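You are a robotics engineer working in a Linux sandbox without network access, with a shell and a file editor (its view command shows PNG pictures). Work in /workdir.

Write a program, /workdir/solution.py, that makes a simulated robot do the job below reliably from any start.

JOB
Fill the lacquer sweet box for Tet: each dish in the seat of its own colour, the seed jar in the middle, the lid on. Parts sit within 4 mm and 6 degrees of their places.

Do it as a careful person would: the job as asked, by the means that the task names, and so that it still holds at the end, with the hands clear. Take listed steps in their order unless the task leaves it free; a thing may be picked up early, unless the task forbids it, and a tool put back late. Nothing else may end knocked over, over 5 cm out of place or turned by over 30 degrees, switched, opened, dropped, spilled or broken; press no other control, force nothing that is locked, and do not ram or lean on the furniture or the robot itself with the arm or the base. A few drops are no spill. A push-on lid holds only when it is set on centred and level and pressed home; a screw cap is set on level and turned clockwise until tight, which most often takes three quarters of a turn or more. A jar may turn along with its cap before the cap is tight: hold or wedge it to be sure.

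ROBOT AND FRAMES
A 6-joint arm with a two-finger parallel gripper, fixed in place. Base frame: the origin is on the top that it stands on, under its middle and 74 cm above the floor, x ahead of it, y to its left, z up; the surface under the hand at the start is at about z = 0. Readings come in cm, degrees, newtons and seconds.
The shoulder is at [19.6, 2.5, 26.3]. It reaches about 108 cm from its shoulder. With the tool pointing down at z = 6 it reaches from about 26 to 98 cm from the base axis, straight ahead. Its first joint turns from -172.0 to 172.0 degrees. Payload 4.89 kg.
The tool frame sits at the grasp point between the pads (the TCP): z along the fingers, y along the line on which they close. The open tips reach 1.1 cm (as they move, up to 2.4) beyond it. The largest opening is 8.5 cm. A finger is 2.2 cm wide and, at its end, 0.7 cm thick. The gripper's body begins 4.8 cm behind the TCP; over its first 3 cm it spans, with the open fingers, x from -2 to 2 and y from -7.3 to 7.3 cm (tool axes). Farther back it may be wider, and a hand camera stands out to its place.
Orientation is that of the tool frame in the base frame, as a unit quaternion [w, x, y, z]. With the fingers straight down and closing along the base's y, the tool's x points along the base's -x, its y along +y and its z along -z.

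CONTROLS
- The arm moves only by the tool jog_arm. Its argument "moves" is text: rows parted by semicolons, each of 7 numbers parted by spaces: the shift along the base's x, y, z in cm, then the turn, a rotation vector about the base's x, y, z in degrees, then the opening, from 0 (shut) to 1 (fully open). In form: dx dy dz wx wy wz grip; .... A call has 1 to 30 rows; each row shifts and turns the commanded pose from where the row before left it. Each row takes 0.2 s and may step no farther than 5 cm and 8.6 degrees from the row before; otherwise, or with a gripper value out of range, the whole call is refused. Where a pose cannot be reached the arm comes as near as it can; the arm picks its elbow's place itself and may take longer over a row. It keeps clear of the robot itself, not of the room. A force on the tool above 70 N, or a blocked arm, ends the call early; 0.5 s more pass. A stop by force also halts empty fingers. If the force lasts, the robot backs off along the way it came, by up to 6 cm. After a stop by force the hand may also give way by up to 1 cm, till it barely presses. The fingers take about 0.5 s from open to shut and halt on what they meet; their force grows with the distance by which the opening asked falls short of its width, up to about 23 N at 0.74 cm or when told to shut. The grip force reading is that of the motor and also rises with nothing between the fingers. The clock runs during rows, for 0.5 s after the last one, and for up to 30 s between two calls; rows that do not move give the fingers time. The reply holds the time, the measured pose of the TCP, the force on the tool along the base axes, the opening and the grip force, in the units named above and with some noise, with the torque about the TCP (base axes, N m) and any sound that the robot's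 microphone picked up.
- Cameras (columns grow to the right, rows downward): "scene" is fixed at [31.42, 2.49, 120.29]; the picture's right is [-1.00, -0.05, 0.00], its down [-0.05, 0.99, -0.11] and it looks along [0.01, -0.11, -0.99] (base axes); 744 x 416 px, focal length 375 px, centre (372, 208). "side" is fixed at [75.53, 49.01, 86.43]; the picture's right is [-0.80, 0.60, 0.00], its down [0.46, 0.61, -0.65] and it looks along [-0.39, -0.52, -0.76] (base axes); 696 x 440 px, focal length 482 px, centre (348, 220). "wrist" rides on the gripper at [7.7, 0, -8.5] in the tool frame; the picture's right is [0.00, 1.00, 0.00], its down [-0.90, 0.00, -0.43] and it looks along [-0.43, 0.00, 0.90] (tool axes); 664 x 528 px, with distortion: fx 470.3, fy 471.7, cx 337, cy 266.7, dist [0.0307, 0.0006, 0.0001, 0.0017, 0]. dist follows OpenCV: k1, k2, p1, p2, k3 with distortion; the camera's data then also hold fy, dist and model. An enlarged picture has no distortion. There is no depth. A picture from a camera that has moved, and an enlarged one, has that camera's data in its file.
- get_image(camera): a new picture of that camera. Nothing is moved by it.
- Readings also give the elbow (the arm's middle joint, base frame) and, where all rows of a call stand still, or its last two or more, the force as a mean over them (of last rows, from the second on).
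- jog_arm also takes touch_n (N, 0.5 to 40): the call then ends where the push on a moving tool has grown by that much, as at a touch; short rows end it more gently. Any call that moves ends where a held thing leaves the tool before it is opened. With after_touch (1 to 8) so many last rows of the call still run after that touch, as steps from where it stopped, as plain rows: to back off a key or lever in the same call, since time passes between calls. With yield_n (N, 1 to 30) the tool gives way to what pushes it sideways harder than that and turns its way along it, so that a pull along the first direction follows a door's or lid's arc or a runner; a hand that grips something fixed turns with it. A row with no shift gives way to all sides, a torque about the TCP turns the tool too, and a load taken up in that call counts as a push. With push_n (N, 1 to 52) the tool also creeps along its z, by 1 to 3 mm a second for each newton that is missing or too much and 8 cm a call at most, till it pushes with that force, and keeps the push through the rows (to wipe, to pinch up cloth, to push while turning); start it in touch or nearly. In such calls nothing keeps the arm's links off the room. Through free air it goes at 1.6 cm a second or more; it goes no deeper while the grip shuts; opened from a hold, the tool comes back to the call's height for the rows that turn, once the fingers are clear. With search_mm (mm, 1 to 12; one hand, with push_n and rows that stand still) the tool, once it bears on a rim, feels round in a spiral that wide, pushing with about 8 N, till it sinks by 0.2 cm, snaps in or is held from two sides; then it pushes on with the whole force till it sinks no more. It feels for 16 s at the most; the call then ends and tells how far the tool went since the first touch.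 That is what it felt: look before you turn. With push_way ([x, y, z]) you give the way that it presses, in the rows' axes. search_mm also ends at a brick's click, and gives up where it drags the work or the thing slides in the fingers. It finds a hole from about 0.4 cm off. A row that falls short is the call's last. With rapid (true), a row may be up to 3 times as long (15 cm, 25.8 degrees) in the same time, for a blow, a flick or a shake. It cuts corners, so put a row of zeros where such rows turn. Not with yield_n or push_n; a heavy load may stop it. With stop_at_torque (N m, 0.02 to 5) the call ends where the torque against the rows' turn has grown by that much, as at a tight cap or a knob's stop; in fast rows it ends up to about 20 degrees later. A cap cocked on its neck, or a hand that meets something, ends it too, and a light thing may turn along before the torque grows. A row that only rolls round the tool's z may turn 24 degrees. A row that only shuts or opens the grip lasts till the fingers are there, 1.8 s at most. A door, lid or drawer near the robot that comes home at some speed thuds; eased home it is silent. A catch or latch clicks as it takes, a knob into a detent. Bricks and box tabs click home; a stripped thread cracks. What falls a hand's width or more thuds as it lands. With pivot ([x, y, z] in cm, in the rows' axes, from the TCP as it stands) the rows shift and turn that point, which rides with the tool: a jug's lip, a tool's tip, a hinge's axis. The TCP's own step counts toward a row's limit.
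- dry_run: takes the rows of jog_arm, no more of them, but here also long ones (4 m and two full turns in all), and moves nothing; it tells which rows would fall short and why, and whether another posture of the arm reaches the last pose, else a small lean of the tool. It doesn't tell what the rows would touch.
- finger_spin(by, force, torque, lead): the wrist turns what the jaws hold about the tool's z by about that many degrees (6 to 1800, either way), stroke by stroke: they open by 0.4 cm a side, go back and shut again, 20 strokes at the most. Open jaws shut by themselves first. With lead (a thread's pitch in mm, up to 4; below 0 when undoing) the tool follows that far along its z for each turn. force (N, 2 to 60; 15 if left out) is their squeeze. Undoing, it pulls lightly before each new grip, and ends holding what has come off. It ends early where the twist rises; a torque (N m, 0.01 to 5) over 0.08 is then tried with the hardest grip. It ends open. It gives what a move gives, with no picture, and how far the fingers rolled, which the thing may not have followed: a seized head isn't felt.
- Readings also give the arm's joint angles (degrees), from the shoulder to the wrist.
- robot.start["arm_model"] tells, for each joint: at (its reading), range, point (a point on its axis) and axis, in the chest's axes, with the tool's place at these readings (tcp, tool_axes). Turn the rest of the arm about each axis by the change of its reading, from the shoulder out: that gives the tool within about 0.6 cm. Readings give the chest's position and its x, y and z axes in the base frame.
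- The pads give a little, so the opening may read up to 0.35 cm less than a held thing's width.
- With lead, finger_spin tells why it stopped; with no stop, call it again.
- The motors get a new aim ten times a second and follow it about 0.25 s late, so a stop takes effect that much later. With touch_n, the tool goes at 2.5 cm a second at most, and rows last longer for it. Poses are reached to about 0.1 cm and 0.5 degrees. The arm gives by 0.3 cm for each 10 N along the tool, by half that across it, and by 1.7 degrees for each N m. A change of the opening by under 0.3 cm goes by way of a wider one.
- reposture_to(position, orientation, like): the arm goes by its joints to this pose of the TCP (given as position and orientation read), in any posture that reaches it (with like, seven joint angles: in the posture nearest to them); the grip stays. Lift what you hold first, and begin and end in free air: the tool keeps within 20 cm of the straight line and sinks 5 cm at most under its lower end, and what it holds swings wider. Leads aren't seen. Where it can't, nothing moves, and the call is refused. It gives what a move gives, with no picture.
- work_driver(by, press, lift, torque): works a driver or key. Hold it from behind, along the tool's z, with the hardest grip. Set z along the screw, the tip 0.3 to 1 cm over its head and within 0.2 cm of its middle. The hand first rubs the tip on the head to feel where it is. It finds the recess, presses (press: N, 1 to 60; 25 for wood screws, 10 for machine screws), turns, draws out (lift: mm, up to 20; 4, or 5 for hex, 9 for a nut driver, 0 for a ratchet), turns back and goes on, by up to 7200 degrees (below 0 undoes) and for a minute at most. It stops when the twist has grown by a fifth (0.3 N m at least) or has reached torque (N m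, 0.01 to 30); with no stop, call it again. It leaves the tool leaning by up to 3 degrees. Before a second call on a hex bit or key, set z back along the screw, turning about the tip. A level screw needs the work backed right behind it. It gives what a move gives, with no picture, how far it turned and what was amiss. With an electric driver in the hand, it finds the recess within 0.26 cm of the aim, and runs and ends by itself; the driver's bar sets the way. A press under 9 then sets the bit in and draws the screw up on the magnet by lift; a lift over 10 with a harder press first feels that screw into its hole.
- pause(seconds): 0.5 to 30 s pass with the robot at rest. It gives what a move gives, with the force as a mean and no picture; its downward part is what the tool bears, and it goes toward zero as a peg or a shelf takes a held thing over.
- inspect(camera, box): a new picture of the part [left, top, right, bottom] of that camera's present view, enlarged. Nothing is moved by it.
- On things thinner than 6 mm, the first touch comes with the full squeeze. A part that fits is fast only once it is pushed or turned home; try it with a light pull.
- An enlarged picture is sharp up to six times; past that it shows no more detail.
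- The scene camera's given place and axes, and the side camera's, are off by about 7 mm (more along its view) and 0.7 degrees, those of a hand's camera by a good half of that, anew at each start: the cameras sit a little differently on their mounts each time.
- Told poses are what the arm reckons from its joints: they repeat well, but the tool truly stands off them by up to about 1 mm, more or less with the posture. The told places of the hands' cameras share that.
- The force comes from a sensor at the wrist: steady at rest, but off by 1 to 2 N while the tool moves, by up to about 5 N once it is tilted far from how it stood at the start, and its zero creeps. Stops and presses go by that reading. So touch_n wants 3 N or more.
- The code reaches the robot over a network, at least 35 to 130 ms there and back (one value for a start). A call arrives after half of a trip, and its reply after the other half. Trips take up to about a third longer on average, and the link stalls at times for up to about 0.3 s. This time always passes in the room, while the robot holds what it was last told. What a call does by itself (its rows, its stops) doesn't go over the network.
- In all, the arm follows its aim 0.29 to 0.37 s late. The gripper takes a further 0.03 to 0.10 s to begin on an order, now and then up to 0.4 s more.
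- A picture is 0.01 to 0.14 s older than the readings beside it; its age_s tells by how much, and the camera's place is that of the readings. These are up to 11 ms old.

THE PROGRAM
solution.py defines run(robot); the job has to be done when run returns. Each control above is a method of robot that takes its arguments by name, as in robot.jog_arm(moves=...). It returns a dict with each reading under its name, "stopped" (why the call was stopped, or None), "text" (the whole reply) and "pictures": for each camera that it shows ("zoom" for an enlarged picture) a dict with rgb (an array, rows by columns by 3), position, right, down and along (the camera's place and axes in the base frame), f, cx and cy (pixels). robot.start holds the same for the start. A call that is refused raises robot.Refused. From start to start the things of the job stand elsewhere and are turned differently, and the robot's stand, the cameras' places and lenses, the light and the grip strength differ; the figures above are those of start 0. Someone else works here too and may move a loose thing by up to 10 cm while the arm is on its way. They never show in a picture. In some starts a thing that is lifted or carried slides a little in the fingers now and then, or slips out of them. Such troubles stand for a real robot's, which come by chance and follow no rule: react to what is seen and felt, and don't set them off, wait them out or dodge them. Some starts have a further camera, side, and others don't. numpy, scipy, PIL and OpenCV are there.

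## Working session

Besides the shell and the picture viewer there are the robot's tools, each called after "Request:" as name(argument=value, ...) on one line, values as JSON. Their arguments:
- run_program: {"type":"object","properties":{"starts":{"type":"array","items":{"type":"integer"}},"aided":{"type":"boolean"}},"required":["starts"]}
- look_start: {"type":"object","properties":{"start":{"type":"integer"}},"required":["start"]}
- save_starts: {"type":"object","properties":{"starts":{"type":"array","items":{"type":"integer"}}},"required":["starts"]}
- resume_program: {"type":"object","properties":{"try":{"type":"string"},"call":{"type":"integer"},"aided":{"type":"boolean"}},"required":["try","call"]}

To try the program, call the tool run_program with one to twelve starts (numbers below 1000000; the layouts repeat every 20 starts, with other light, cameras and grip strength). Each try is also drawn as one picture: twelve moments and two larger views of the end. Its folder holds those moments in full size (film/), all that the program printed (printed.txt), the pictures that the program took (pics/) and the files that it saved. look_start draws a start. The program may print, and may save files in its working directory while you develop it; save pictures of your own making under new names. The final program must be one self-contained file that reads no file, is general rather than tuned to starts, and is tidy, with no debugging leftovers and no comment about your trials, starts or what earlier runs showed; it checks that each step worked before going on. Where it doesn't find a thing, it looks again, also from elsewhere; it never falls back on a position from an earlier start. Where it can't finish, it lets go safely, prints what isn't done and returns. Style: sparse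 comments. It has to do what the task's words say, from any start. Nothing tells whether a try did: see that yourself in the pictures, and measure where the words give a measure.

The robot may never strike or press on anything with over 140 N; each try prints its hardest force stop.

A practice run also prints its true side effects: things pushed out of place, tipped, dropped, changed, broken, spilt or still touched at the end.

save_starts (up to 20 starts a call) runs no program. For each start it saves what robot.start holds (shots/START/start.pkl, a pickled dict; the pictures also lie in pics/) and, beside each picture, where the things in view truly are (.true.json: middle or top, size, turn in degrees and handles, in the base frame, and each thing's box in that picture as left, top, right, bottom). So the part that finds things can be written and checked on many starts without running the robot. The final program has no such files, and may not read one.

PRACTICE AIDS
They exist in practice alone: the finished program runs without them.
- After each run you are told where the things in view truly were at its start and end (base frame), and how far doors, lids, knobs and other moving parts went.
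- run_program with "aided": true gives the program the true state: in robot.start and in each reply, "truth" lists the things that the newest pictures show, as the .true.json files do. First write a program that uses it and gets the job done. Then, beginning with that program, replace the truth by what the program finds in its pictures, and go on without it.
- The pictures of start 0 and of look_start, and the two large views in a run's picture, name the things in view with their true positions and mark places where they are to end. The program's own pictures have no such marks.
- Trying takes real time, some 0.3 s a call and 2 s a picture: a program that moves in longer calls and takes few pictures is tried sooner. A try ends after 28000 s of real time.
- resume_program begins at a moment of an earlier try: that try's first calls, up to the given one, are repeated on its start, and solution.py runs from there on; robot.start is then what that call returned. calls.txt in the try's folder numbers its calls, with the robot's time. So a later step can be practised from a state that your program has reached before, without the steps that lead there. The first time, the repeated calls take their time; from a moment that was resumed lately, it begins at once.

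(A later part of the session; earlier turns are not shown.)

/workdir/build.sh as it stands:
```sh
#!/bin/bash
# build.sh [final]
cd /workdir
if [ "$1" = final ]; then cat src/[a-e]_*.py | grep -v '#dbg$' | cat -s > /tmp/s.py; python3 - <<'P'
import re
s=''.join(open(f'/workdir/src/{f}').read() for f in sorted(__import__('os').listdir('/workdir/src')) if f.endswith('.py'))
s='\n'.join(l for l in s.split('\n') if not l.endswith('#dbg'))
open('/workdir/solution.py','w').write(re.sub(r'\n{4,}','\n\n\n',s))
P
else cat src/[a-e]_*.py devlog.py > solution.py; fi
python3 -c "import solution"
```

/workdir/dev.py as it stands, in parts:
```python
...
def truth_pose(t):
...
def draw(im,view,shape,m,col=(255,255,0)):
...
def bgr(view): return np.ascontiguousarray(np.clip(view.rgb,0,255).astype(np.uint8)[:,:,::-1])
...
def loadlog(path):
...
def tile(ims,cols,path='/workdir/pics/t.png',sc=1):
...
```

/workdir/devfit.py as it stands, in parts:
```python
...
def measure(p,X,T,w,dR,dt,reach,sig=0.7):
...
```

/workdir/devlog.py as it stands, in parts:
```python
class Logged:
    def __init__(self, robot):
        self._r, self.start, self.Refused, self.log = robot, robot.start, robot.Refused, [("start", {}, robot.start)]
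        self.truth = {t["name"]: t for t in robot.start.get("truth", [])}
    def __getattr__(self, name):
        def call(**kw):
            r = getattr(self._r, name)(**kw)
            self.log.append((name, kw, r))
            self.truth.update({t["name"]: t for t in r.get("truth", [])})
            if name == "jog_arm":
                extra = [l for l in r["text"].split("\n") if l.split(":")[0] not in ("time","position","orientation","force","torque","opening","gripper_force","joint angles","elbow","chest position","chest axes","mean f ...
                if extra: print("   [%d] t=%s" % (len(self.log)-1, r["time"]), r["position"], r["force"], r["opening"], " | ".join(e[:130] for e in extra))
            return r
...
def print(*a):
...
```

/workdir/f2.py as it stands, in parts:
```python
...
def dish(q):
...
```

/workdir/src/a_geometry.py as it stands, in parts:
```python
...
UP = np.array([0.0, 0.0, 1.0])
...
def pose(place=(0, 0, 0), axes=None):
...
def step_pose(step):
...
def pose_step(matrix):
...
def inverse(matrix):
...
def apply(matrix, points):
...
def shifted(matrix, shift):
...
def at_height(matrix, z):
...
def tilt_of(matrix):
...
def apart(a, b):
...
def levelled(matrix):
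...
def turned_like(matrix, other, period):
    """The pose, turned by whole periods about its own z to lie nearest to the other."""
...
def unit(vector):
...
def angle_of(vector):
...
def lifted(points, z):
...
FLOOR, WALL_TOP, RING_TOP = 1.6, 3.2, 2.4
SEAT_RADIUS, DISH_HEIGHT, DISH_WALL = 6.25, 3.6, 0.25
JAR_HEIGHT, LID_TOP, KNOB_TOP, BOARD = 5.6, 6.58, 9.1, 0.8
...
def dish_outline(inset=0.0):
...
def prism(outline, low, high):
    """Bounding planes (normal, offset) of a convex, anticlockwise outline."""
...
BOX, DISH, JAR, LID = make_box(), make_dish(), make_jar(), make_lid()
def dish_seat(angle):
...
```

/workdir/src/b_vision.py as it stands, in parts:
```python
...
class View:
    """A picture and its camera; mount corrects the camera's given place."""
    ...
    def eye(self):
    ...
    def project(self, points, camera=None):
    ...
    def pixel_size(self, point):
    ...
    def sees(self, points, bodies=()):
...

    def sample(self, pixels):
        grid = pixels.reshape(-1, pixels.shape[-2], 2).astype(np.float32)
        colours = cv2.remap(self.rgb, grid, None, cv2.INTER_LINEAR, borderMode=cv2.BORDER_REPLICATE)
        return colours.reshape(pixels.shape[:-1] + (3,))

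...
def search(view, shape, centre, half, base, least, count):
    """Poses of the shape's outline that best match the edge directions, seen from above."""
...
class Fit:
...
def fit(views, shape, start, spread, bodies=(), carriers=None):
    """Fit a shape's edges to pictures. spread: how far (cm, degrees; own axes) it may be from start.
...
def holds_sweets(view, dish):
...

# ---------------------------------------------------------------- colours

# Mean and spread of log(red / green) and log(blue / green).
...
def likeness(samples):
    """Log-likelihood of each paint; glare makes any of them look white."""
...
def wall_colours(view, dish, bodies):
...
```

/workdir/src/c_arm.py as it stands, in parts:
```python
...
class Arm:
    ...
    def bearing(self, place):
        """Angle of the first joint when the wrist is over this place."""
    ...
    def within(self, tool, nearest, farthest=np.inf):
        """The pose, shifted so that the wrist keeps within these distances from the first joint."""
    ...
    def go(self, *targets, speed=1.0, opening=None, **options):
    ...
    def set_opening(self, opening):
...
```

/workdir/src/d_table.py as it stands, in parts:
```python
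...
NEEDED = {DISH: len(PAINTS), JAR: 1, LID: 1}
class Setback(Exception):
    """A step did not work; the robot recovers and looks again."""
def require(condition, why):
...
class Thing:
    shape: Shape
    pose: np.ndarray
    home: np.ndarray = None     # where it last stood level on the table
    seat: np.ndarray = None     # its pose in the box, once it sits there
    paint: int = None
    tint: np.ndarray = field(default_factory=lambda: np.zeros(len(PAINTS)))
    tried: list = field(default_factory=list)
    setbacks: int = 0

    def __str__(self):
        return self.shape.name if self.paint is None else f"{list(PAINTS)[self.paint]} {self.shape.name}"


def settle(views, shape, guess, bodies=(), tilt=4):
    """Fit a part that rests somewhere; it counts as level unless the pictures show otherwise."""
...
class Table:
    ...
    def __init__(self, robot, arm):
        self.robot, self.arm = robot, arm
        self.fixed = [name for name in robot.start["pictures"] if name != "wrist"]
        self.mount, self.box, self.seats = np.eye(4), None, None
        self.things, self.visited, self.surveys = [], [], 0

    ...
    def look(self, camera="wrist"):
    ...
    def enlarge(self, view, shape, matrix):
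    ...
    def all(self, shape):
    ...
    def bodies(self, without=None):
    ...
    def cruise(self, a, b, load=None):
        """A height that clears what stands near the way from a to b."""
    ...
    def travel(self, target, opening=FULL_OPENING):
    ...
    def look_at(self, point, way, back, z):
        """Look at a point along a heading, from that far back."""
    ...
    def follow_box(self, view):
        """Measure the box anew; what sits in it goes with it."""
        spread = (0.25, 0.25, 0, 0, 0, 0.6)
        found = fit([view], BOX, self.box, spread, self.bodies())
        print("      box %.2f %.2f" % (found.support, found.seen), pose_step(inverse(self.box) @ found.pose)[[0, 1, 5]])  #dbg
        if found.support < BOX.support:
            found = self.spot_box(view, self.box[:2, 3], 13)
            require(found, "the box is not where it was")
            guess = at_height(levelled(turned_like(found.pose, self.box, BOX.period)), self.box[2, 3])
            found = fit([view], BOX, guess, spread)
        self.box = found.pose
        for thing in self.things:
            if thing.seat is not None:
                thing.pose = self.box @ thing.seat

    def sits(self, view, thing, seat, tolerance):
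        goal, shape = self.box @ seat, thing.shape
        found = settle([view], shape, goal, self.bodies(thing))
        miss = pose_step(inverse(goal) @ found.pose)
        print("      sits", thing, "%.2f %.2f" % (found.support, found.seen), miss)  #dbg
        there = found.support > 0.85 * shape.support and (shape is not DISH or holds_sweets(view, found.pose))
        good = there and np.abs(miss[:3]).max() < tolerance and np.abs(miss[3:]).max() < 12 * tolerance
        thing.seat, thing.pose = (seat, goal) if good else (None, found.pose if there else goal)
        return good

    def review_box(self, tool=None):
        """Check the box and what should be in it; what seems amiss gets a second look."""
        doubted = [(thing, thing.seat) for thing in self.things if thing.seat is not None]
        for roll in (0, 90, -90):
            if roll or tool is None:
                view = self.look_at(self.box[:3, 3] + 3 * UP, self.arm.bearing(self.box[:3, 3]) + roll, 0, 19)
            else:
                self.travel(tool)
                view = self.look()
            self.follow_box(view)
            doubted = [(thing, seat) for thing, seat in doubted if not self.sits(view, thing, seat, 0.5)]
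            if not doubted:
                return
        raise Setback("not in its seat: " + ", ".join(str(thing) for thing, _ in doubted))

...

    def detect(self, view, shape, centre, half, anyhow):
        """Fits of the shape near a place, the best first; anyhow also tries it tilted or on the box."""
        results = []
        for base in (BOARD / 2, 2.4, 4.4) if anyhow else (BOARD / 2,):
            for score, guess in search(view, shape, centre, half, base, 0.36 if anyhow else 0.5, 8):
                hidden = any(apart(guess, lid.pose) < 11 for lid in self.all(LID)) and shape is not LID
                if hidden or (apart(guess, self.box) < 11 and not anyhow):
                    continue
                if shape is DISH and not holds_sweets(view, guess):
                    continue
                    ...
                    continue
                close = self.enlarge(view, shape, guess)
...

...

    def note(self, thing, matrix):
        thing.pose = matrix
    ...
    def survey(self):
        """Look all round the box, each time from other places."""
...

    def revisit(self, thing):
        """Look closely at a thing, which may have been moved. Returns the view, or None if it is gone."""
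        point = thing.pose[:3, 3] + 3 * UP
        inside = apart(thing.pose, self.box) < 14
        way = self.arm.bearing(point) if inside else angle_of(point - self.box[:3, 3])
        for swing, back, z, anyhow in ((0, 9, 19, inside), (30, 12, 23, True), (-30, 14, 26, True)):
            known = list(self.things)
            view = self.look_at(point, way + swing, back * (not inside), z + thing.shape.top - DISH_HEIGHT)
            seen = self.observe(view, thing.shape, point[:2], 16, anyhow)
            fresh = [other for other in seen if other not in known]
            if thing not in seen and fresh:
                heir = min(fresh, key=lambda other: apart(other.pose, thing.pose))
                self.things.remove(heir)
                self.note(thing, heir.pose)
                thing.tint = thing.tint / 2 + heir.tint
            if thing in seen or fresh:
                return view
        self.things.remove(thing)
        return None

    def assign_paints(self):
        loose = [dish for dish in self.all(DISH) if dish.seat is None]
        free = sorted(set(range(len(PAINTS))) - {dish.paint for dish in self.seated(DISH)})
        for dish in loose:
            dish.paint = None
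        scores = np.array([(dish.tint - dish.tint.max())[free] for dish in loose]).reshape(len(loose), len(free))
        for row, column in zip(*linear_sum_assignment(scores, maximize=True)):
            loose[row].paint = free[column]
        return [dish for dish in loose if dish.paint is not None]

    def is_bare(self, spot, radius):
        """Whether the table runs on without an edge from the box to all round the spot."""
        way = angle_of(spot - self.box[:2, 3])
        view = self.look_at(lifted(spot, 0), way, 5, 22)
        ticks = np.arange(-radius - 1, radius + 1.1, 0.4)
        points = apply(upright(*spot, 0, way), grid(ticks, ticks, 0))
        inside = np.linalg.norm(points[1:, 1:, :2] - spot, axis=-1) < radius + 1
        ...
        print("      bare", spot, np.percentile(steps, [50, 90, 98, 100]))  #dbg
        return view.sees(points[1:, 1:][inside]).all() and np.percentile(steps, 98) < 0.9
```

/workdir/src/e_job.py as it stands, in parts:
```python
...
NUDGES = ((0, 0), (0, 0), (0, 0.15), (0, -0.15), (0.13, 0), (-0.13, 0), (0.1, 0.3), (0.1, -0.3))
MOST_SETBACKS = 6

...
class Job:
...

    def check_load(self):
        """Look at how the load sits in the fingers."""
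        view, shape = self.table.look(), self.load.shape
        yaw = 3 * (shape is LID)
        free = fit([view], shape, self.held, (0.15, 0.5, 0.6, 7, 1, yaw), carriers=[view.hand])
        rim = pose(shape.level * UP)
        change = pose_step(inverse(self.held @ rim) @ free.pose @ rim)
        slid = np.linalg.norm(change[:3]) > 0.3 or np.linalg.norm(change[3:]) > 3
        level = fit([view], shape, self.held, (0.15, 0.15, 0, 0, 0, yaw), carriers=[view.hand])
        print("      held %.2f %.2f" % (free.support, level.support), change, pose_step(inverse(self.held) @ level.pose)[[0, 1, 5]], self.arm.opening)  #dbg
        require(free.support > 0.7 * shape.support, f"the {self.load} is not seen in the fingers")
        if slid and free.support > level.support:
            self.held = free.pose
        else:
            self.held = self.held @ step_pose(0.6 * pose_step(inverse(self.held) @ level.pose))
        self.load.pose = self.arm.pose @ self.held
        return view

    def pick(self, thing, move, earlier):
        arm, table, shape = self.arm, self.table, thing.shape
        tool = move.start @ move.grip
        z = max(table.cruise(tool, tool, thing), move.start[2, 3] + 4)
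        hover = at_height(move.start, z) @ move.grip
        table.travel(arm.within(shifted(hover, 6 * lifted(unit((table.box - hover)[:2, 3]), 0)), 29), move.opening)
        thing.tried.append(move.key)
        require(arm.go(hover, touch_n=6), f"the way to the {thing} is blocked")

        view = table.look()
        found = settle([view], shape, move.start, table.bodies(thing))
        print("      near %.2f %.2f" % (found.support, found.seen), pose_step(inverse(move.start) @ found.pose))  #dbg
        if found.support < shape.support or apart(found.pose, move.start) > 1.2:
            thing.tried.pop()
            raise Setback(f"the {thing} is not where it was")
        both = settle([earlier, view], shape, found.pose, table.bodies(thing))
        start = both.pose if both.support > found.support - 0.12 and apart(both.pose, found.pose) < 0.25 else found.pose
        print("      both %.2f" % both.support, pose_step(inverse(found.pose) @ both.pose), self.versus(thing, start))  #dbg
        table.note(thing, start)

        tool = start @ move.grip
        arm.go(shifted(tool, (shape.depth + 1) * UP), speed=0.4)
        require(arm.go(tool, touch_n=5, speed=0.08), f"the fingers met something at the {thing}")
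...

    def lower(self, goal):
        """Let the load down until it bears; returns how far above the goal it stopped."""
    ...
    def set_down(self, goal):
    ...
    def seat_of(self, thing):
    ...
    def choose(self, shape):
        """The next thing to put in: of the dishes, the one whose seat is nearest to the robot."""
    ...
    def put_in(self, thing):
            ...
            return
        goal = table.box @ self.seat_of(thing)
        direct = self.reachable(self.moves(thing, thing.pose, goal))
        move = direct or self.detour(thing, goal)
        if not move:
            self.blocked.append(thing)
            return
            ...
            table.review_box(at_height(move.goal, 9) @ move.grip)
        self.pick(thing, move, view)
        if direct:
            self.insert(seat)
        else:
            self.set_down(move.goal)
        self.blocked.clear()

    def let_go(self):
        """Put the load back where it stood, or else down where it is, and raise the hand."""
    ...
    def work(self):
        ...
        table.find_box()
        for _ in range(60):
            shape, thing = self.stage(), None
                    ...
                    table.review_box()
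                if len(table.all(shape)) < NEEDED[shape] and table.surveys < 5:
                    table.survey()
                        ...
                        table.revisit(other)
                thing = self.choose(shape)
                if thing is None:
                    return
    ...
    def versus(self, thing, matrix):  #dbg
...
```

```bash
cd /workdir && cut -c1-230 runs/011_start0/trace.txt | head -40; echo; cut -c1-230 runs/011_start10/trace.txt | head -32; ls runs/011_start2; du -sh runs/011*
```

```text
 16 calibrated 5 [33.03 -8.1  -0.03  0.    0.    0.45] [ 0.12 -0.14 -0.65  0.27  0.42 -0.27] 0.3
 42 survey [('lid', [-0.0, -0.2, -0.1]), ('jar', [0.1, 0.1, -0.2]), ('dish', [0.2, -0.3, -0.4]), ('dish', [-0.1, -0.4, -0.5]), ('dish', [0.2, -0.1, -0.0]), ('dish', [-0.1, -0.3, -0.2]), ('dish', [0.2, -0.3, -0.1]), ('dish', [0.1, 
 44 == blue dish [-10.2 -10.7  -8.9   0.   -9.4  -8. ] ('blue', array([0.17, 0.53, 0.51, 0.58]))
 46       bare [ 53.29 -10.47] [0.18 0.35 0.46 0.65]
 48    move False (90, 0) cost 40 6.6
 51       near 0.90 1.00 [-0.23  0.59 -0.56 -0.   -0.   -0.36]
 51       both 0.93 [-0.01 -0.03  0.04 -0.   -0.   -0.01] ('blue', array([ 0.15, -0.08, -0.01,  0.2 ]))
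 58    [58] t=114.9 [53.23, -10.48, 4.21] [-0.2, -0.3, 0.4] 5.27 stopped in row 14: the force on the tool changed by as much as was asked; the commanded pose now lies on the row's line, as far al
 58       down [-0.08  0.03  0.78 -0.04  0.15 -0.32] [-0.2 -0.3  0.4]
 63 == blue dish [-15.7 -16.2 -13.8   0.  -14.2 -12.2] ('blue', array([ 0.23, -0.15, -0.16,  0.57]))
 64    move True (90, 32) cost 24 6.6
 67       near 0.90 1.00 [ 0.16  0.02  0.21 -0.    0.    0.12]
 67       both 0.81 [-0.    0.    0.01  0.   -0.    0.  ] ('blue', array([ 0.08, -0.08,  0.07,  0.69]))
 73       held 0.88 0.74 [-0.03 -0.02 -0.05 -0.38 -0.27  0.  ] [-0.04 -0.02  0.  ] 5.31
 73       box 0.39 0.35 [ 0.04  0.07 -0.01]
 76       held 0.80 0.92 [ 0.12 -0.18  0.57  0.53  0.15  0.  ] [ 0.01 -0.02  0.  ] 5.31
 76       box 0.46 0.31 [ 0.01 -0.01 -0.03]
 78    [78] t=158.1 [26.71, -8.83, 6.02] [-0.4, -1.3, 2.1] 5.31 stopped in row 16: the force on the tool changed by as much as was asked; the commanded pose now lies on the row's line, as far al
 78       down [-0.01  0.05  0.11 -0.12  0.39 -0.19] [-0.4 -1.3  2.1]
 81       sits blue dish 0.82 1.00 [-0.09 -0.02  0.78  0.    0.   -0.22]
 81 the blue dish does not sit properly
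 83       box 0.56 0.84 [-0.02 -0.04 -0.03]
 85 == blue dish [-17.4 -17.5 -15.9   0.  -15.1 -13.7] ('blue', array([-0.22, -0.12, -0.37,  0.2 ]))
103 == green dish [-23.2 -23.3   0.  -25.7 -28.2 -23.5] ('gree', array([-0.15, -0.57, -0.52,  1.29]))
143 == pink dish [-12.2 -28.7 -29.8 -27.5   0.  -28.2] ('pink', array([ 0.02, -0.39, -0.2 ,  0.62]))
187 == yellow dish [-21.1  -1.4 -17.7 -29.  -28.4 -23.9] ('yell', array([ 1.87,  3.59,  3.22, -5.04]))
244 == white dish [-17.9 -17.5 -17.8 -18.  -17.9   0. ] ('whit', array([ 0.17, -0.07, -0.05,  0.4 ]))
330 == red dish [  0.  -41.5 -37.2 -40.1 -22.  -40.7] ('red ', array([ 0.18, -0.11,  0.02,  0.79]))
438 == yellow dish [-32.7   0.  -25.6 -42.2 -42.6 -39.4] ('yell', array([ 0.03, -0.46, -0.38,  0.07]))
516 Not in place: red dish, yellow dish, green dish, blue dish, pink dish, white dish, jar, lid

 16 calibrated 5 [32.84 -3.13 -0.04  0.    0.   -0.18] [-0.26  0.02  0.42 -0.23  0.27 -0.  ] 0.37
 40 survey [('lid', [-0.0, -0.2, -0.1]), ('jar', [-0.2, -0.2, 0.1]), ('dish', [-0.2, -0.3, -0.1]), ('dish', [-0.3, -0.3, -0.1]), ('dish', [-0.4, -0.5, -0.3]), ('dish', [-0.2, -0.4, -0.1]), ('dish', [-0.3, 0.3, 0.5]), ('dish', [-0.
 43 == blue dish [-10.2 -10.6  -8.9   0.   -9.3  -8.1] ('blue', array([-0.11, -0.29, -0.08, -0.59]))
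 45       bare [52.39 -8.98] [0.23 0.49 0.7  0.99]
 47    move False (90, -10) cost 34 6.6
 50       near 0.85 1.00 [-0.05 -0.04 -0.02  0.   -0.    0.33]
 50       both 0.90 [-0.   -0.03  0.07 -0.    0.   -0.11] ('blue', array([-0.16, -0.22, -0.03, -0.36]))
 57    [57] t=110.2 [52.69, -8.72, 4.19] [-0.7, 0.4, 1.8] 5.28 stopped in row 14: the force on the tool changed by as much as was asked; the commanded pose now lies on the row's line, as far al
 57       down [-0.05 -0.    0.79  0.15 -0.05  0.37] [-0.7  0.4  1.8]
 62 == blue dish [-16.1 -16.7 -14.2   0.  -14.7 -13.1] ('blue', array([ 0.08, -0.23, -0.24, -0.59]))
 63    move True (90, 46) cost 30 6.6
 66       near 0.89 0.94 [ 0.21  0.05  0.29 -0.    0.    0.34]
 66       both 0.83 [ 0.   -0.   -0.   -0.   -0.   -0.03] ('blue', array([-0.12, -0.17,  0.04, -0.29]))
 72       held 0.89 0.88 [-0.03 -0.05 -0.02  0.76 -0.09 -0.  ] [-0.03 -0.04 -0.  ] 5.28
 72       box 0.49 0.24 [-0.02 -0.05  0.17]
 75       held 0.91 0.91 [-0.01 -0.03 -0.01  0.71 -0.11 -0.  ] [-0.01 -0.01 -0.  ] 5.28
 75       box 0.58 0.24 [ 0.   -0.04 -0.2 ]
 77    [77] t=153.0 [26.72, -4.1, 5.86] [1.0, 0.3, -0.1] 5.28 stopped in row 15: the force on the tool changed by as much as was asked; the commanded pose now lies on the row's line, as far al
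 77       down [-0.04 -0.01  0.11 -0.08  0.12 -0.02] [ 1.   0.3 -0.1]
 80       sits blue dish 0.82 0.88 [-0.02  0.08  0.46 -0.    0.    0.16]
 80 the blue dish does not sit properly
 82       box 0.64 0.87 [0.02 0.09 0.01]
 84 == blue dish [-17.8 -18.3 -16.3   0.  -15.5 -14.1] ('blue', array([-0.37, -0.22, -0.33, -0.19]))
104 == green dish [-19.1 -22.7   0.  -16.7 -21.2 -17.9] ('gree', array([-0.2 , -0.03, -0.04, -0.67]))
131 == pink dish [-29.5 -43.7 -49.  -42.    0.  -43.6] ('pink', array([-0.33, -0.45, -0.32, -0.53]))
178 == yellow dish [-42.4   0.  -32.7 -51.3 -53.  -49.8] ('yell', array([-0.29, -0.31, -0.1 ,  0.08]))
224 == white dish [-26.1 -25.9 -26.1 -26.  -26.    0. ] ('whit', array([-0.11, -0.29, -0.1 ,  0.2 ]))
275 == red dish [   0.  -163.5 -150.1 -181.  -115.3 -171.7] ('red ', array([-0.09, -0.37, -0.27,  0.2 ]))
319 Not in place: red dish, yellow dish, green dish, blue dish, pink dish, white dish, jar, lid
calls.txt
film
film.png
pics
printed.txt
solution.py
504M	runs/011_start0
280M	runs/011_start10
1.8G	runs/011_start2
```

```bash
cd /workdir && rm -rf runs/011_start2/pics runs/00[1-7]*/pics; cat >> dev.py <<'E'
def mount_of(path):
    import re
    l=[x for x in open(f'/workdir/runs/{path}/trace.txt') if 'calibrated' in x][-1]
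    a,b=[np.array(x.split(),float) for x in re.findall(r'\[(.*?)\]',l)];return step_pose(a),step_pose(b)
def replay(path):
    log,P=loadlog(path);box,mount=mount_of(path)
    return log,{p['i']:(View(p['pic'],mount,p['opening']) if p['cam'] in('wrist','zoom') else View(p['pic']),p['truth']) for p in P},box
E
cat > t14.py <<'E'
from dev import *
ims=[]
for path,ids in (('011_start0',(76,81)),('011_start10',(80,))):
    log,V,box=replay(path)
    for i in ids:
        v,T=V[i];g=box@dish_seat(180)
        if i==76: g=at_height(g,3.7)
        for sp in ((.1,.1,0,0,0,.5),(.15,.15,.15,0,0,1),(.3,.3,.4,0,0,3)):
            f=fit([v],DISH,g,sp);print(path,i,sp,round(f.support,2),pose_step(inverse(g)@f.pose))
        im=bgr(v);ims.append(im.copy());draw(im,v,DISH,f.pose);draw(im,v,DISH,fit([v],DISH,g,(.1,.1,0,0,0,.5)).pose,(0,255,255));ims.append(im)
tile(ims[::2]+ims[1::2],3)
E
python3 t14.py; sed -n 84,145p runs/011_start0/calls.txt | cut -c1-90 | awk '{print $1,$2,$3,$4}' | tr '\n' ';'
```

```text
011_start0 76 (0.1, 0.1, 0, 0, 0, 0.5) 0.61 [-0.05 -0.09 -0.    0.   -0.   -0.07]
011_start0 76 (0.15, 0.15, 0.15, 0, 0, 1) 0.79 [ 0.1  -0.13  0.27  0.   -0.    0.17]
011_start0 76 (0.3, 0.3, 0.4, 0, 0, 3) 0.8 [ 0.05 -0.25  0.52  0.   -0.   -0.04]
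011_start0 81 (0.1, 0.1, 0, 0, 0, 0.5) 0.68 [-0.02  0.15  0.   -0.   -0.   -0.26]
011_start0 81 (0.15, 0.15, 0.15, 0, 0, 1) 0.94 [-0.07 -0.17  0.3   0.   -0.   -0.33]
011_start0 81 (0.3, 0.3, 0.4, 0, 0, 3) 0.82 [-0.14 -0.09  0.77  0.   -0.   -0.24]
011_start10 80 (0.1, 0.1, 0, 0, 0, 0.5) 0.84 [ 0.05  0.21  0.   -0.    0.    0.14]
011_start10 80 (0.15, 0.15, 0.15, 0, 0, 1) 0.78 [ 0.02  0.12  0.22 -0.   -0.    0.14]
011_start10 80 (0.3, 0.3, 0.4, 0, 0, 3) 0.82 [-0.01  0.17  0.46 -0.   -0.    0.14]
84 169.1 s jog_arm;85 169.2 s get_image;86 177.7 s jog_arm;87 177.8 s get_image;88 182.0 s jog_arm;89 182.2 s get_image;90 185.9 s jog_arm;91 186.0 s get_image;92 190.1 s jog_arm;93 190.2 s get_image;94 193.7 s jog_arm;95 193.8 s get_image;96 198.3 s jog_arm;97 198.4 s get_image;98 203.3 s jog_arm;99 203.4 s get_image;100 208.3 s jog_arm;101 208.4 s get_image;102 214.6 s jog_arm;103 214.7 s get_image;104 222.3 s jog_arm;105 222.5 s get_image;106 226.8 s jog_arm;107 226.9 s get_image;108 227.6 s inspect;109 230.7 s jog_arm;110 230.8 s get_image;111 231.5 s inspect;112 231.7 s inspect;113 237.0 s jog_arm;114 237.1 s get_image;115 237.8 s inspect;116 238.1 s inspect;117 239.0 s inspect;118 239.2 s inspect;119 239.5 s inspect;120 244.6 s jog_arm;121 244.7 s get_image;122 248.8 s jog_arm;123 248.9 s get_image;124 252.4 s jog_arm;125 252.5 s get_image;126 257.0 s jog_arm;127 257.1 s get_image;128 261.9 s jog_arm;129 262.0 s get_image;130 267.1 s jog_arm;131 267.3 s get_image;132 272.2 s jog_arm;133 272.3 s get_image;134 277.8 s jog_arm;135 277.9 s get_image;136 284.0 s jog_arm;137 284.1 s get_image;138 284.8 s inspect;139 290.1 s jog_arm;140 290.2 s get_image;141 291.0 s inspect;142 294.5 s jog_arm;143 294.6 s get_image;144 302.2 s jog_arm;145 302.3 s get_image;
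```

View /workdir/pics/t.png

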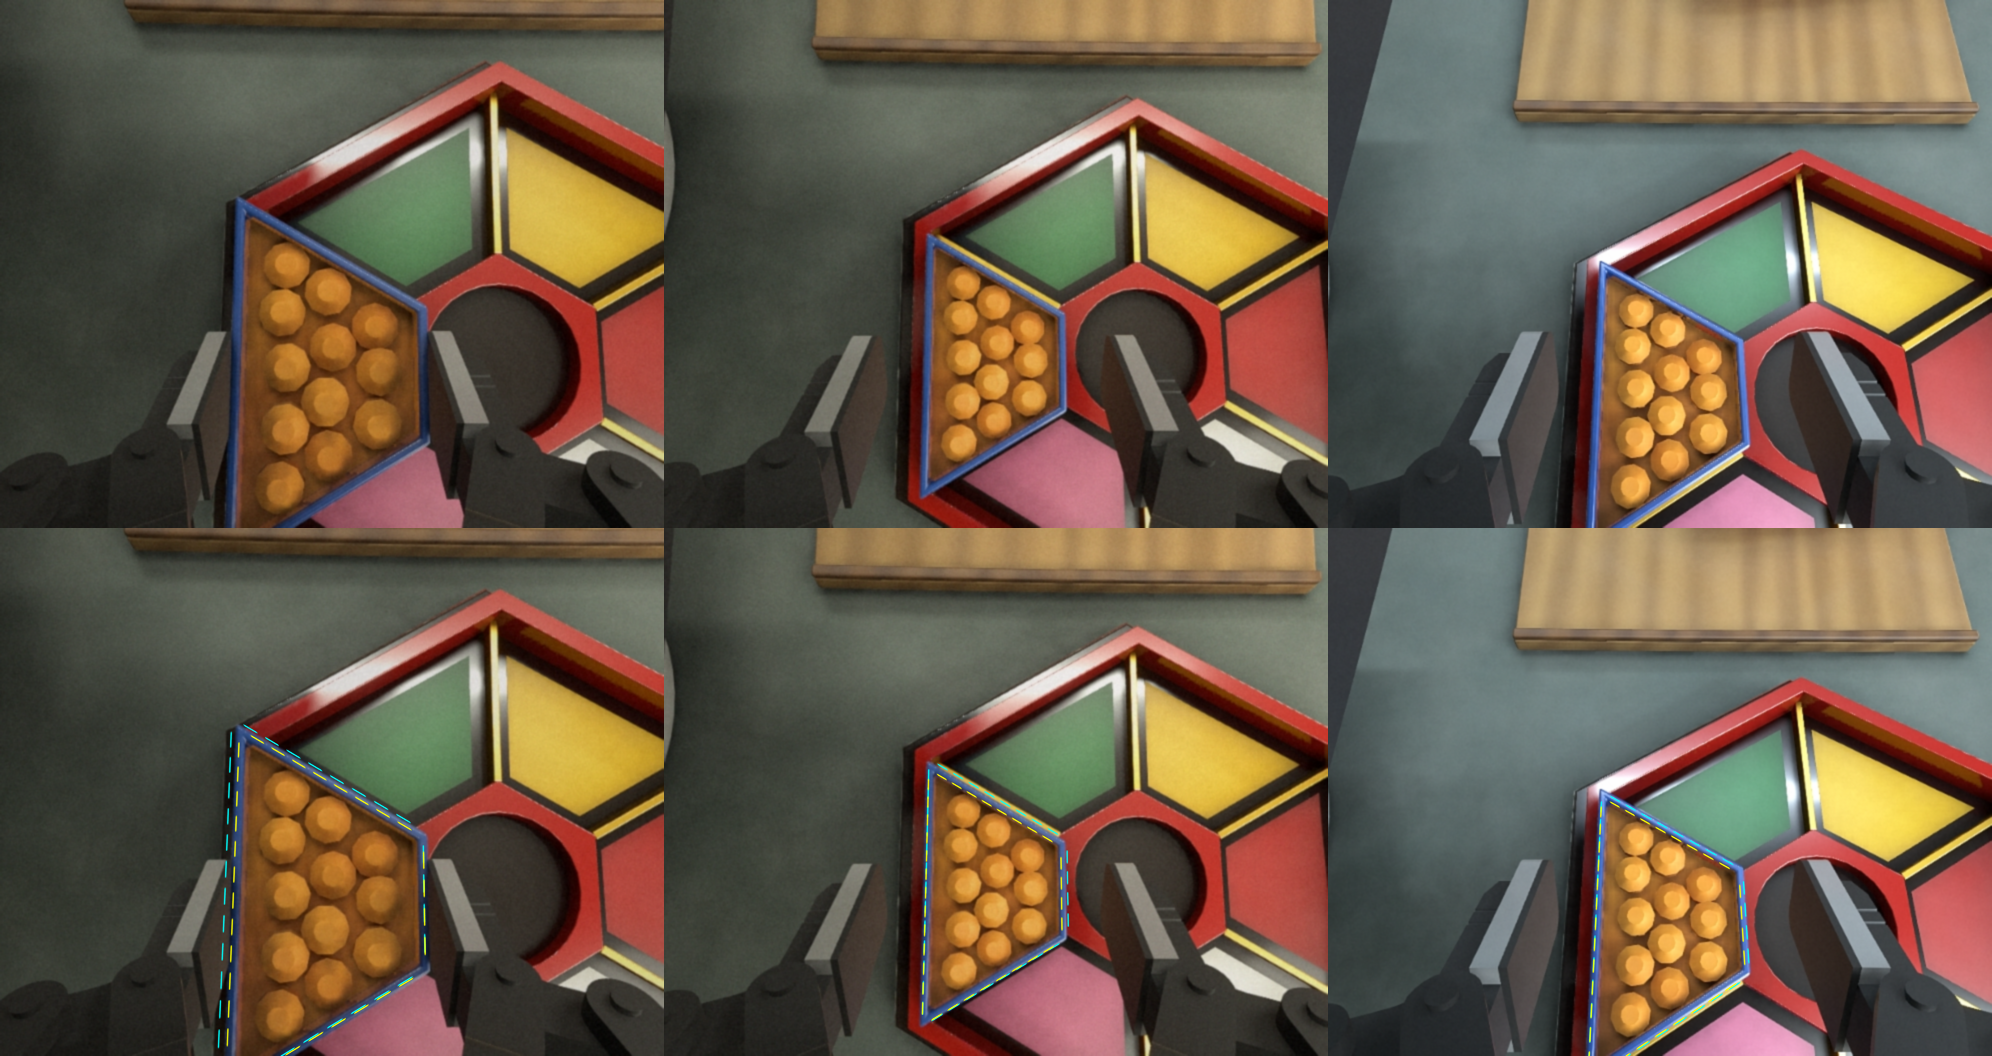

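```bash
cd /workdir && ls runs; python3 - <<'E'
s=open('src/b_vision.py').read()
s=s.replace('''# ---------------------------------------------------------------- colours
''','''class Pattern:
    """How the sweets lie in a dish. It tells the dish's pose where other edges crowd its rim."""

    def __init__(self, view, dish):
        points = grid(np.arange(-2.4, 2.4, 0.14), np.arange(-4.5, 4.5, 0.14), DISH_HEIGHT - 0.5).reshape(-1, 3)
        planes = prism(dish_outline(0.5), 0, DISH_HEIGHT)
        points = points[(points @ planes[:, :3].T < planes[:, 3]).all(1)]
        self.points = points[view.sees(apply(dish, points))]
        self.bands = {blur: self.read(view, self.band(view, dish, blur), dish, self.points) for blur in (0.15, 0.05)}

    @staticmethod
    def band(view, dish, blur):
        size, picture = view.pixel_size(apply(dish, DISH_HEIGHT * UP)), np.sqrt(view.rgb + 8)
        fine, coarse = (cv2.GaussianBlur(picture, (0, 0), width / max(size, 0.02)) for width in (blur, 3 * blur))
        return fine - coarse

    @staticmethod
    def read(view, band, dish, points):
        return np.tanh(1.5 * view.sample(view.project(apply(dish, points)), band))

    def follow(self, view, start, spread):
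        """The pose near start in which the pattern matches; the support is the correlation."""
        seen = view.sees(apply(start, self.points))
        if seen.mean() < 0.3:
            return Fit(start)
        step, spread = np.zeros(6), np.asarray(spread, float)
        for blur, known in self.bands.items():
            band, known = self.band(view, start, blur), unit(known[seen].ravel())

            def misses(values):
                now = unit(self.read(view, band, start @ step_pose(values * spread), self.points[seen]).ravel())
                return np.r_[now - known, 0.04 * values]
            for _ in range(12):
                miss = misses(step)
                slope = np.stack([(misses(step + d) - misses(step - d)) / 0.1 for d in 0.05 * np.eye(6)], 1)
                step = step - np.clip(1.5 * np.linalg.lstsq(slope, miss, rcond=None)[0], -0.7, 0.7)
        return Fit(start @ step_pose(step * spread), 1 - np.sum(misses(step)[:-6] ** 2) / 2, seen.mean())


# ---------------------------------------------------------------- colours
''')
s=s.replace('''    def sample(self, pixels):
        grid = pixels.reshape(-1, pixels.shape[-2], 2).astype(np.float32)
        colours = cv2.remap(self.rgb, grid, None, cv2.INTER_LINEAR, borderMode=cv2.BORDER_REPLICATE)
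''','''    def sample(self, pixels, picture=None):
        rows = pixels.reshape(-1, pixels.shape[-2], 2).astype(np.float32)
        colours = cv2.remap(self.rgb if picture is None else picture, rows, None, cv2.INTER_LINEAR,
                            borderMode=cv2.BORDER_REPLICATE)
''')
open('src/b_vision.py','w').write(s)
E
cat > t15.py <<'E'
from dev import *
for path,ids in (('011_start0',(73,76,81,83,85)),('011_start10',(72,75,80,82,84))):
    log,V,box=replay(path)
    v,T=V[ids[0]];t=truth_pose(T['blue sweet dish']);f=fit([v],DISH,t,(.2,.2,.1,0,0,1));P=Pattern(v,f.pose);held=inverse(v.hand)@f.pose
    print('ref',pose_step(inverse(t)@f.pose),len(P.points))
    for k,i in enumerate(ids):
        v,T=V[i];g=v.hand@held if k<2 else box@dish_seat(180);t0=time.time()
        r=P.follow(v,g,(.3,.4,.5,5,5,2));print(i,'%.2f %.2f'%(r.support,r.seen),pose_step(inverse(g)@r.pose),'%.2fs'%(time.time()-t0))
    for d in ((0,0,.8,0,0,0),(0,.4,.5,8,0,0),(0,0,1.2,-12,0,0),(.5,.5,0,0,0,6)):
        v=V[ids[1]][0];g=v.hand@held;r=P.follow(v,g@step_pose(d),(.3,.4,.5,5,5,2));print('   from',d,'%.2f'%r.support,pose_step(inverse(g)@r.pose))
    v=V[ids[3]][0];print('   empty',[round(P.follow(v,box@dish_seat(a),(.3,.4,.5,5,5,2)).support,2) for a in range(0,360,60)])
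E
python3 t15.py
```

```text
002_start0
003_start0
004_start19
005_start0
006_start0
007_start0
008_start1
008_start14
008_start15
008_start17
008_start24
008_start5
008_start7
008_start9
009_start15
010_start0
010_start10
010_start13
010_start16
010_start18
010_start21
010_start3
010_start4
010_start8
010_start9
011_start0
011_start10
011_start2
ref [-0.13  0.08  0.02 -0.   -0.    0.3 ] 1209
73 1.00 1.00 [ 0. -0.  0. -0.  0. -0.] 0.09s
76 0.98 1.00 [ 0.02 -0.02 -0.02 -0.31 -0.39 -0.07] 0.09s
81 0.87 1.00 [-0.14 -0.09  0.08 -1.78  1.26 -0.36] 0.09s
83 0.77 1.00 [ 0.16 -0.06  0.13 -2.51 -4.05 -1.07] 0.08s
85 0.71 1.00 [ 0.35  0.02 -0.11 -0.79 -4.36 -0.99] 0.07s
   from (0, 0, 0.8, 0, 0, 0) 0.98 [ 0.02 -0.01 -0.02 -0.25 -0.34 -0.07]
   from (0, 0.4, 0.5, 8, 0, 0) 0.98 [ 0.01  0.   -0.02  0.03 -0.23 -0.06]
   from (0, 0, 1.2, -12, 0, 0) 0.48 [  0.7    0.66   0.65 -13.26 -13.62  -2.03]
   from (0.5, 0.5, 0, 0, 0, 6) 0.46 [ -0.14  -1.03   1.38 -17.69   4.99   3.2 ]
   empty [np.float64(0.21), np.float64(0.2), np.float64(0.21), np.float64(0.77), np.float64(0.13), np.float64(0.25)]
ref [ 0.1   0.19  0.05 -0.    0.    0.01] 1195
72 1.00 1.00 [ 0.  0.  0. -0. -0.  0.] 0.11s
75 0.99 1.00 [-0.01  0.    0.    0.09  0.1   0.01] 0.10s
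80 0.86 1.00 [ 0.05  0.25  0.17  3.29 -0.66  0.18] 0.08s
82 0.67 1.00 [ 0.24  0.05  0.01 -0.1  -4.02 -0.25] 0.07s
84 0.62 1.00 [ 0.1   0.11  0.05  0.08 -2.04 -0.38] 0.07s
   from (0, 0, 0.8, 0, 0, 0) 0.99 [ 0.    0.01  0.    0.24 -0.06  0.03]
   from (0, 0.4, 0.5, 8, 0, 0) 0.99 [ 0.    0.03  0.01  0.58 -0.08  0.02]
   from (0, 0, 1.2, -12, 0, 0) 0.98 [-0.02 -0.02 -0.01 -0.26  0.33  0.03]
   from (0.5, 0.5, 0, 0, 0, 6) 0.15 [  1.38   1.58   0.04  25.29 -18.83  14.96]
   empty [np.float64(0.17), np.float64(0.19), np.float64(0.23), np.float64(0.67), np.float64(0.13), np.float64(0.28)]
```

```bash
cd /workdir && python3 - <<'E'
s=open('src/b_vision.py').read()
s=s.replace('''    """How the sweets lie in a dish. It tells the dish's pose where other edges crowd its rim."""
''','''    """How the sweets lie in a dish. It tells the dish's pose where other edges crowd its rim."""
    LEAST = 0.45
''')
open('src/b_vision.py','w').write(s)

s=open('src/d_table.py').read()
s=s.replace('''    paint: int = None
''','''    paint: int = None
    pattern: Pattern = None
''')
a=s.index("    def sits(self");b=s.index("    def review_box")
s=s[:a]+'''    def measure(self, view, thing, guess, tilt=4):
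        """The thing's pose near a guess, or None if it is not there."""
        in_box = apart(guess, self.box) < 15
        if thing.pattern and in_box:
            found = thing.pattern.follow(view, guess, (0.3, 0.3, 0.4, tilt, tilt, 2))
            least, sweets = Pattern.LEAST, pose((DISH_HEIGHT - 0.5) * UP)
            if tilt_of(found.pose) < 5:
                found.pose = levelled(found.pose @ sweets) @ inverse(sweets)
        else:
            found, least = settle([view], thing.shape, guess, self.bodies(thing), tilt), thing.shape.support
        print("      measure", thing, "%.2f %.2f" % (found.support, found.seen), pose_step(inverse(guess) @ found.pose))  #dbg
        if apart(found.pose, self.box) < 9:
            found.pose = at_height(found.pose, max(found.pose[2, 3], self.box[2, 3] + FLOOR))
        return found if found.support > least else None

    def sits(self, view, thing, seat, tolerance):
        goal = self.box @ seat
        found = self.measure(view, thing, goal)
        thing.seat, thing.pose = None, found.pose if found else goal
        miss = np.abs(pose_step(inverse(goal) @ thing.pose))
        if found and (miss < tolerance * np.array([1, 1, 1.2, 12, 12, 12])).all():
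            thing.seat, thing.pose = seat, goal
        return thing.seat is not None

'''+s[b:]
a=s.index("    def detect(self");b=s.index("    def note(self")
s=s[:a]+'''    def detect(self, view, shape, centre, half):
        """Parts of this shape that stand on the table near a place, each with the view that shows it best."""
        results = []
        lids = [lid.pose for lid in self.all(LID) if shape is not LID]
        for score, guess in search(view, shape, centre, half, BOARD / 2, 0.5, 9):
            if (any(apart(guess, other) < 12 for other in [self.box, *lids])
                    or any(apart(guess, found.pose) < 4.5 and score < best - 0.12 for best, found, _ in results)
                    or (shape is DISH and not holds_sweets(view, guess))):
                continue
            close = self.enlarge(view, shape, guess)
            found = settle([close], shape, guess)
            if found.support > shape.support and found.seen > 0.55:
                results.append((score, found, close))
        kept = []
        for _, found, close in sorted(results, key=lambda r: -r[0] / 2 - r[1].support):
            if all(apart(found.pose, other) > 4.5 for other, _ in kept):
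                kept.append((found.pose, close))
        return kept

    def observe(self, view, shape, centre, half):
        """Bring the things near a place up to date, and return those that were seen."""
        seen = []
        for matrix, close in self.detect(view, shape, centre, half):
            near = [thing for thing in self.all(shape)
                    if thing.seat is None and thing not in seen and apart(matrix, thing.pose) < 4.5]
            thing = min(near, key=lambda other: apart(matrix, other.pose), default=Thing(shape, matrix))
            seen.append(thing)
            if not near:
                self.things.append(thing)
            if view.name == "wrist":
                self.note(thing, matrix)
                if shape is DISH:
                    thing.tint = thing.tint + likeness(wall_colours(close, matrix, self.bodies(thing)))
        return seen

    def hunt(self, view, thing):
        """Look for a thing that may lie tilted, or on top of others."""
        shape, results = thing.shape, []
        guesses = [guess for base in (BOARD / 2, 2.4, 4.4)
                   for _, guess in search(view, shape, thing.pose[:2, 3], 12, base, 0.36, 5)]
        for guess in [thing.pose, *guesses]:
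            found = settle([view], shape, guess, tilt=12)
            least = shape.support
            if thing.pattern:
                found, least = thing.pattern.follow(view, found.pose, (0.3, 0.3, 0.4, 3, 3, 2)), Pattern.LEAST
            if found.support > least and found.seen > 0.55:
                results.append(found)
        best = max(results, key=lambda found: found.support, default=None)
        best = best and self.measure(view, thing, best.pose)
        if best:
            self.note(thing, best.pose)
        return bool(best)

'''+s[b:]
a=s.index("    def revisit(self");b=s.index("    def assign_paints")
s=s[:a]+'''    def revisit(self, thing):
        """Look closely at a thing, which may have been moved. Returns the view, or None if it is gone."""
        point = thing.pose[:3, 3] + 3 * UP
        in_box = apart(thing.pose, self.box) < 12
        way = self.arm.bearing(point) if in_box else angle_of(point - self.box[:3, 3])
        for swing, back, z in ((0, 9, 15.5), (30, 12, 19), (-30, 14, 22)):
            known = list(self.things)
            view = self.look_at(point, way + swing, 0 if in_box else back, z + thing.shape.top)
            seen = self.observe(view, thing.shape, point[:2], 16)
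            if thing in seen:
                return view
            fresh = [other for other in seen if other not in known]
            if fresh and not in_box:
                heir = min(fresh, key=lambda other: apart(other.pose, thing.pose))
                self.things.remove(heir)
                self.note(thing, heir.pose)
                thing.tint = thing.tint / 2 + heir.tint
                return view
            if thing.tried and self.hunt(view, thing):
                return view
        self.things.remove(thing)
        return None

    def take_stock(self, shape):
        """Look round again if parts are missing, or for the stale one if there are too many."""
        while len(self.all(shape)) < NEEDED[shape] and self.surveys < 4:
            self.survey()
            print("survey", [(t.shape.name, t.pose[:3, 3].round(1).tolist()) for t in self.things])  #dbg
        loose = [thing for thing in self.all(shape) if thing.seat is None]
        if loose and loose[-1] is not self.newest:
            self.newest = loose[-1]
            for thing in sorted(loose[:-1], key=lambda other: apart(other.pose, loose[-1].pose))[:3] + loose[-1:]:
                if len(self.all(shape)) > NEEDED[shape]:
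                    self.revisit(thing)

'''+s[b:]
s=s.replace("self.things, self.visited, self.surveys = [], [], 0","self.things, self.visited, self.surveys, self.newest = [], [], 0, None")
s=s.replace("np.percentile(steps, 98) < 0.9","np.percentile(steps, 98) < 1.1")
open('src/d_table.py','w').write(s)

s=open('src/e_job.py').read()
a=s.index("    def check_load(self");b=s.index("    def lower(self")
s=s[:a]+'''    def check_load(self):
        """Look at how the load sits in the fingers; it may have slid."""
        view, thing = self.table.look(), self.load
        shape, guess = thing.shape, view.hand @ self.held
        if thing.pattern:
            found, least, pads = Fit(guess), Pattern.LEAST, pose((shape.top - shape.depth / 2) * UP)
            for drop, swing in itertools.product((0, 0.7), (0, 10, -10)):
                if found.support < 0.8:
                    start = guess @ pads @ step_pose(np.array([0, 0, -drop, swing, 0, 0])) @ inverse(pads)
                    found = max(found, thing.pattern.follow(view, start, (0.1, 0.4, 0.5, 5, 0.5, 0.5)),
                                key=lambda other: other.support)
        else:
            spread = (0.15, 0.4, 0.6, 4, 1, 3) if shape is LID else (0.15, 0.4, 0.6, 0, 0, 0)
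            found, least = fit([view], shape, guess, spread), 0.75 * shape.support
        print("      held %.2f" % found.support, pose_step(inverse(guess) @ found.pose), self.arm.opening)  #dbg
        require(found.support > least, f"the {thing} is not seen in the fingers")
        thing.pose, self.held = found.pose, inverse(view.hand) @ found.pose
        return view

    def approach(self, thing, move, earlier):
        """Bring the open hand over the thing and return where the thing stands."""
        arm, table = self.arm, self.table
        tool = move.start @ move.grip
        hover = at_height(move.start, max(table.cruise(tool, tool, thing), move.start[2, 3] + 4)) @ move.grip
        table.travel(arm.within(shifted(hover, 6 * lifted(unit((table.box - hover)[:2, 3]), 0)), 29), move.opening)
        if not arm.go(hover, touch_n=6):
            thing.tried.append(move.key)
            arm.go(shifted(arm.aim, 4 * lifted(unit((table.box - hover)[:2, 3]), 0)), speed=0.3)
            raise Setback(f"the way to the {thing} is blocked")
        view = table.look()
        found = table.measure(view, thing, move.start)
        require(found and apart(found.pose, move.start) < 1.2, f"the {thing} is not where it was")
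        if apart(found.pose, table.box) > 15:
            both = settle([earlier, view], thing.shape, found.pose, table.bodies(thing))
            if both.support > found.support - 0.12 and apart(both.pose, found.pose) < 0.25:
                found = both
        print("      near", self.versus(thing, found.pose))  #dbg
        table.note(thing, found.pose)

    def pick(self, thing, move):
        arm, shape = self.arm, thing.shape
        tool = thing.pose @ move.grip
        thing.tried.append(move.key)
        arm.go(shifted(tool, (shape.depth + 1) * UP), speed=0.4)
        require(arm.go(tool, touch_n=5, speed=0.08), f"the fingers met something at the {thing}")
        arm.set_opening(0)
        if abs(arm.opening - shape.width) > 0.4:
            arm.set_opening(move.opening)
            raise Setback(f"the fingers did not close on the {thing}")
        view = self.table.look()
        aside = apply(inverse(view.hand) @ thing.pose, (shape.top - shape.depth / 2) * UP)[1]
        thing.pose = shifted(thing.pose, -aside * view.hand[:3, 1])
        if shape is DISH and (not thing.pattern or apart(thing.pose, self.table.box) > 15):
            found = fit([view], DISH, thing.pose, (0.12, 0.12, 0, 0, 0, 0.5))
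            print("      closed %.2f" % found.support, pose_step(inverse(thing.pose) @ found.pose), aside)  #dbg
            thing.pose = thing.pose @ step_pose(0.6 * pose_step(inverse(thing.pose) @ found.pose))
            thing.pattern = Pattern(view, thing.pose)
        self.load, self.held = thing, inverse(view.hand) @ thing.pose

'''+s[b:]
s=s.replace('''        self.pick(thing, move, view)
''','''        self.approach(thing, move, view)
        self.pick(thing, move)
''')
s=s.replace('''        goal = table.box @ self.seat_of(thing)
        direct =''','''        goal = table.box @ self.seat_of(thing)
        if apart(thing.pose, goal) < 1 and table.sits(view, thing, turned_like(
                self.seat_of(thing), inverse(table.box) @ thing.pose, shape.period), 0.35):
            return
        direct =''')
s=s.replace('''        else:
            self.set_down(move.goal)
        self.blocked.clear()''','''        else:
            self.set_down(move.goal)
            thing.tried = [None]
        self.blocked.clear()''')
a=s.index("                if len(table.all(shape)) < NEEDED[shape] and");b=s.index("                thing = self.choose(shape)\n                if thing is None")
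s=s[:a]+"                table.take_stock(shape)\n"+s[b:]
s=s.replace("for _ in range(60):","for _ in range(MOST_STEPS):").replace("MOST_SETBACKS = 6","MOST_SETBACKS, MOST_STEPS = 6, 36")
open('src/e_job.py','w').write(s)

s=open('devlog.py').read()
s=s.replace('''            r = getattr(self._r, name)(**kw)
''','''            if len(self.log) > 420 or __import__("time").time() - self.t0 > 1700: raise RuntimeError("practice cap")
            r = getattr(self._r, name)(**kw)
''').replace('''        self.truth = {t''','''        self.t0 = __import__("time").time()
        self.truth = {t''').replace('''e[:130] for e in extra''','''e[:34] if "changed by as much" in e else e[:150] for e in extra''')
open('devlog.py','w').write(s)
E
./build.sh
```

```text
(no output)
```

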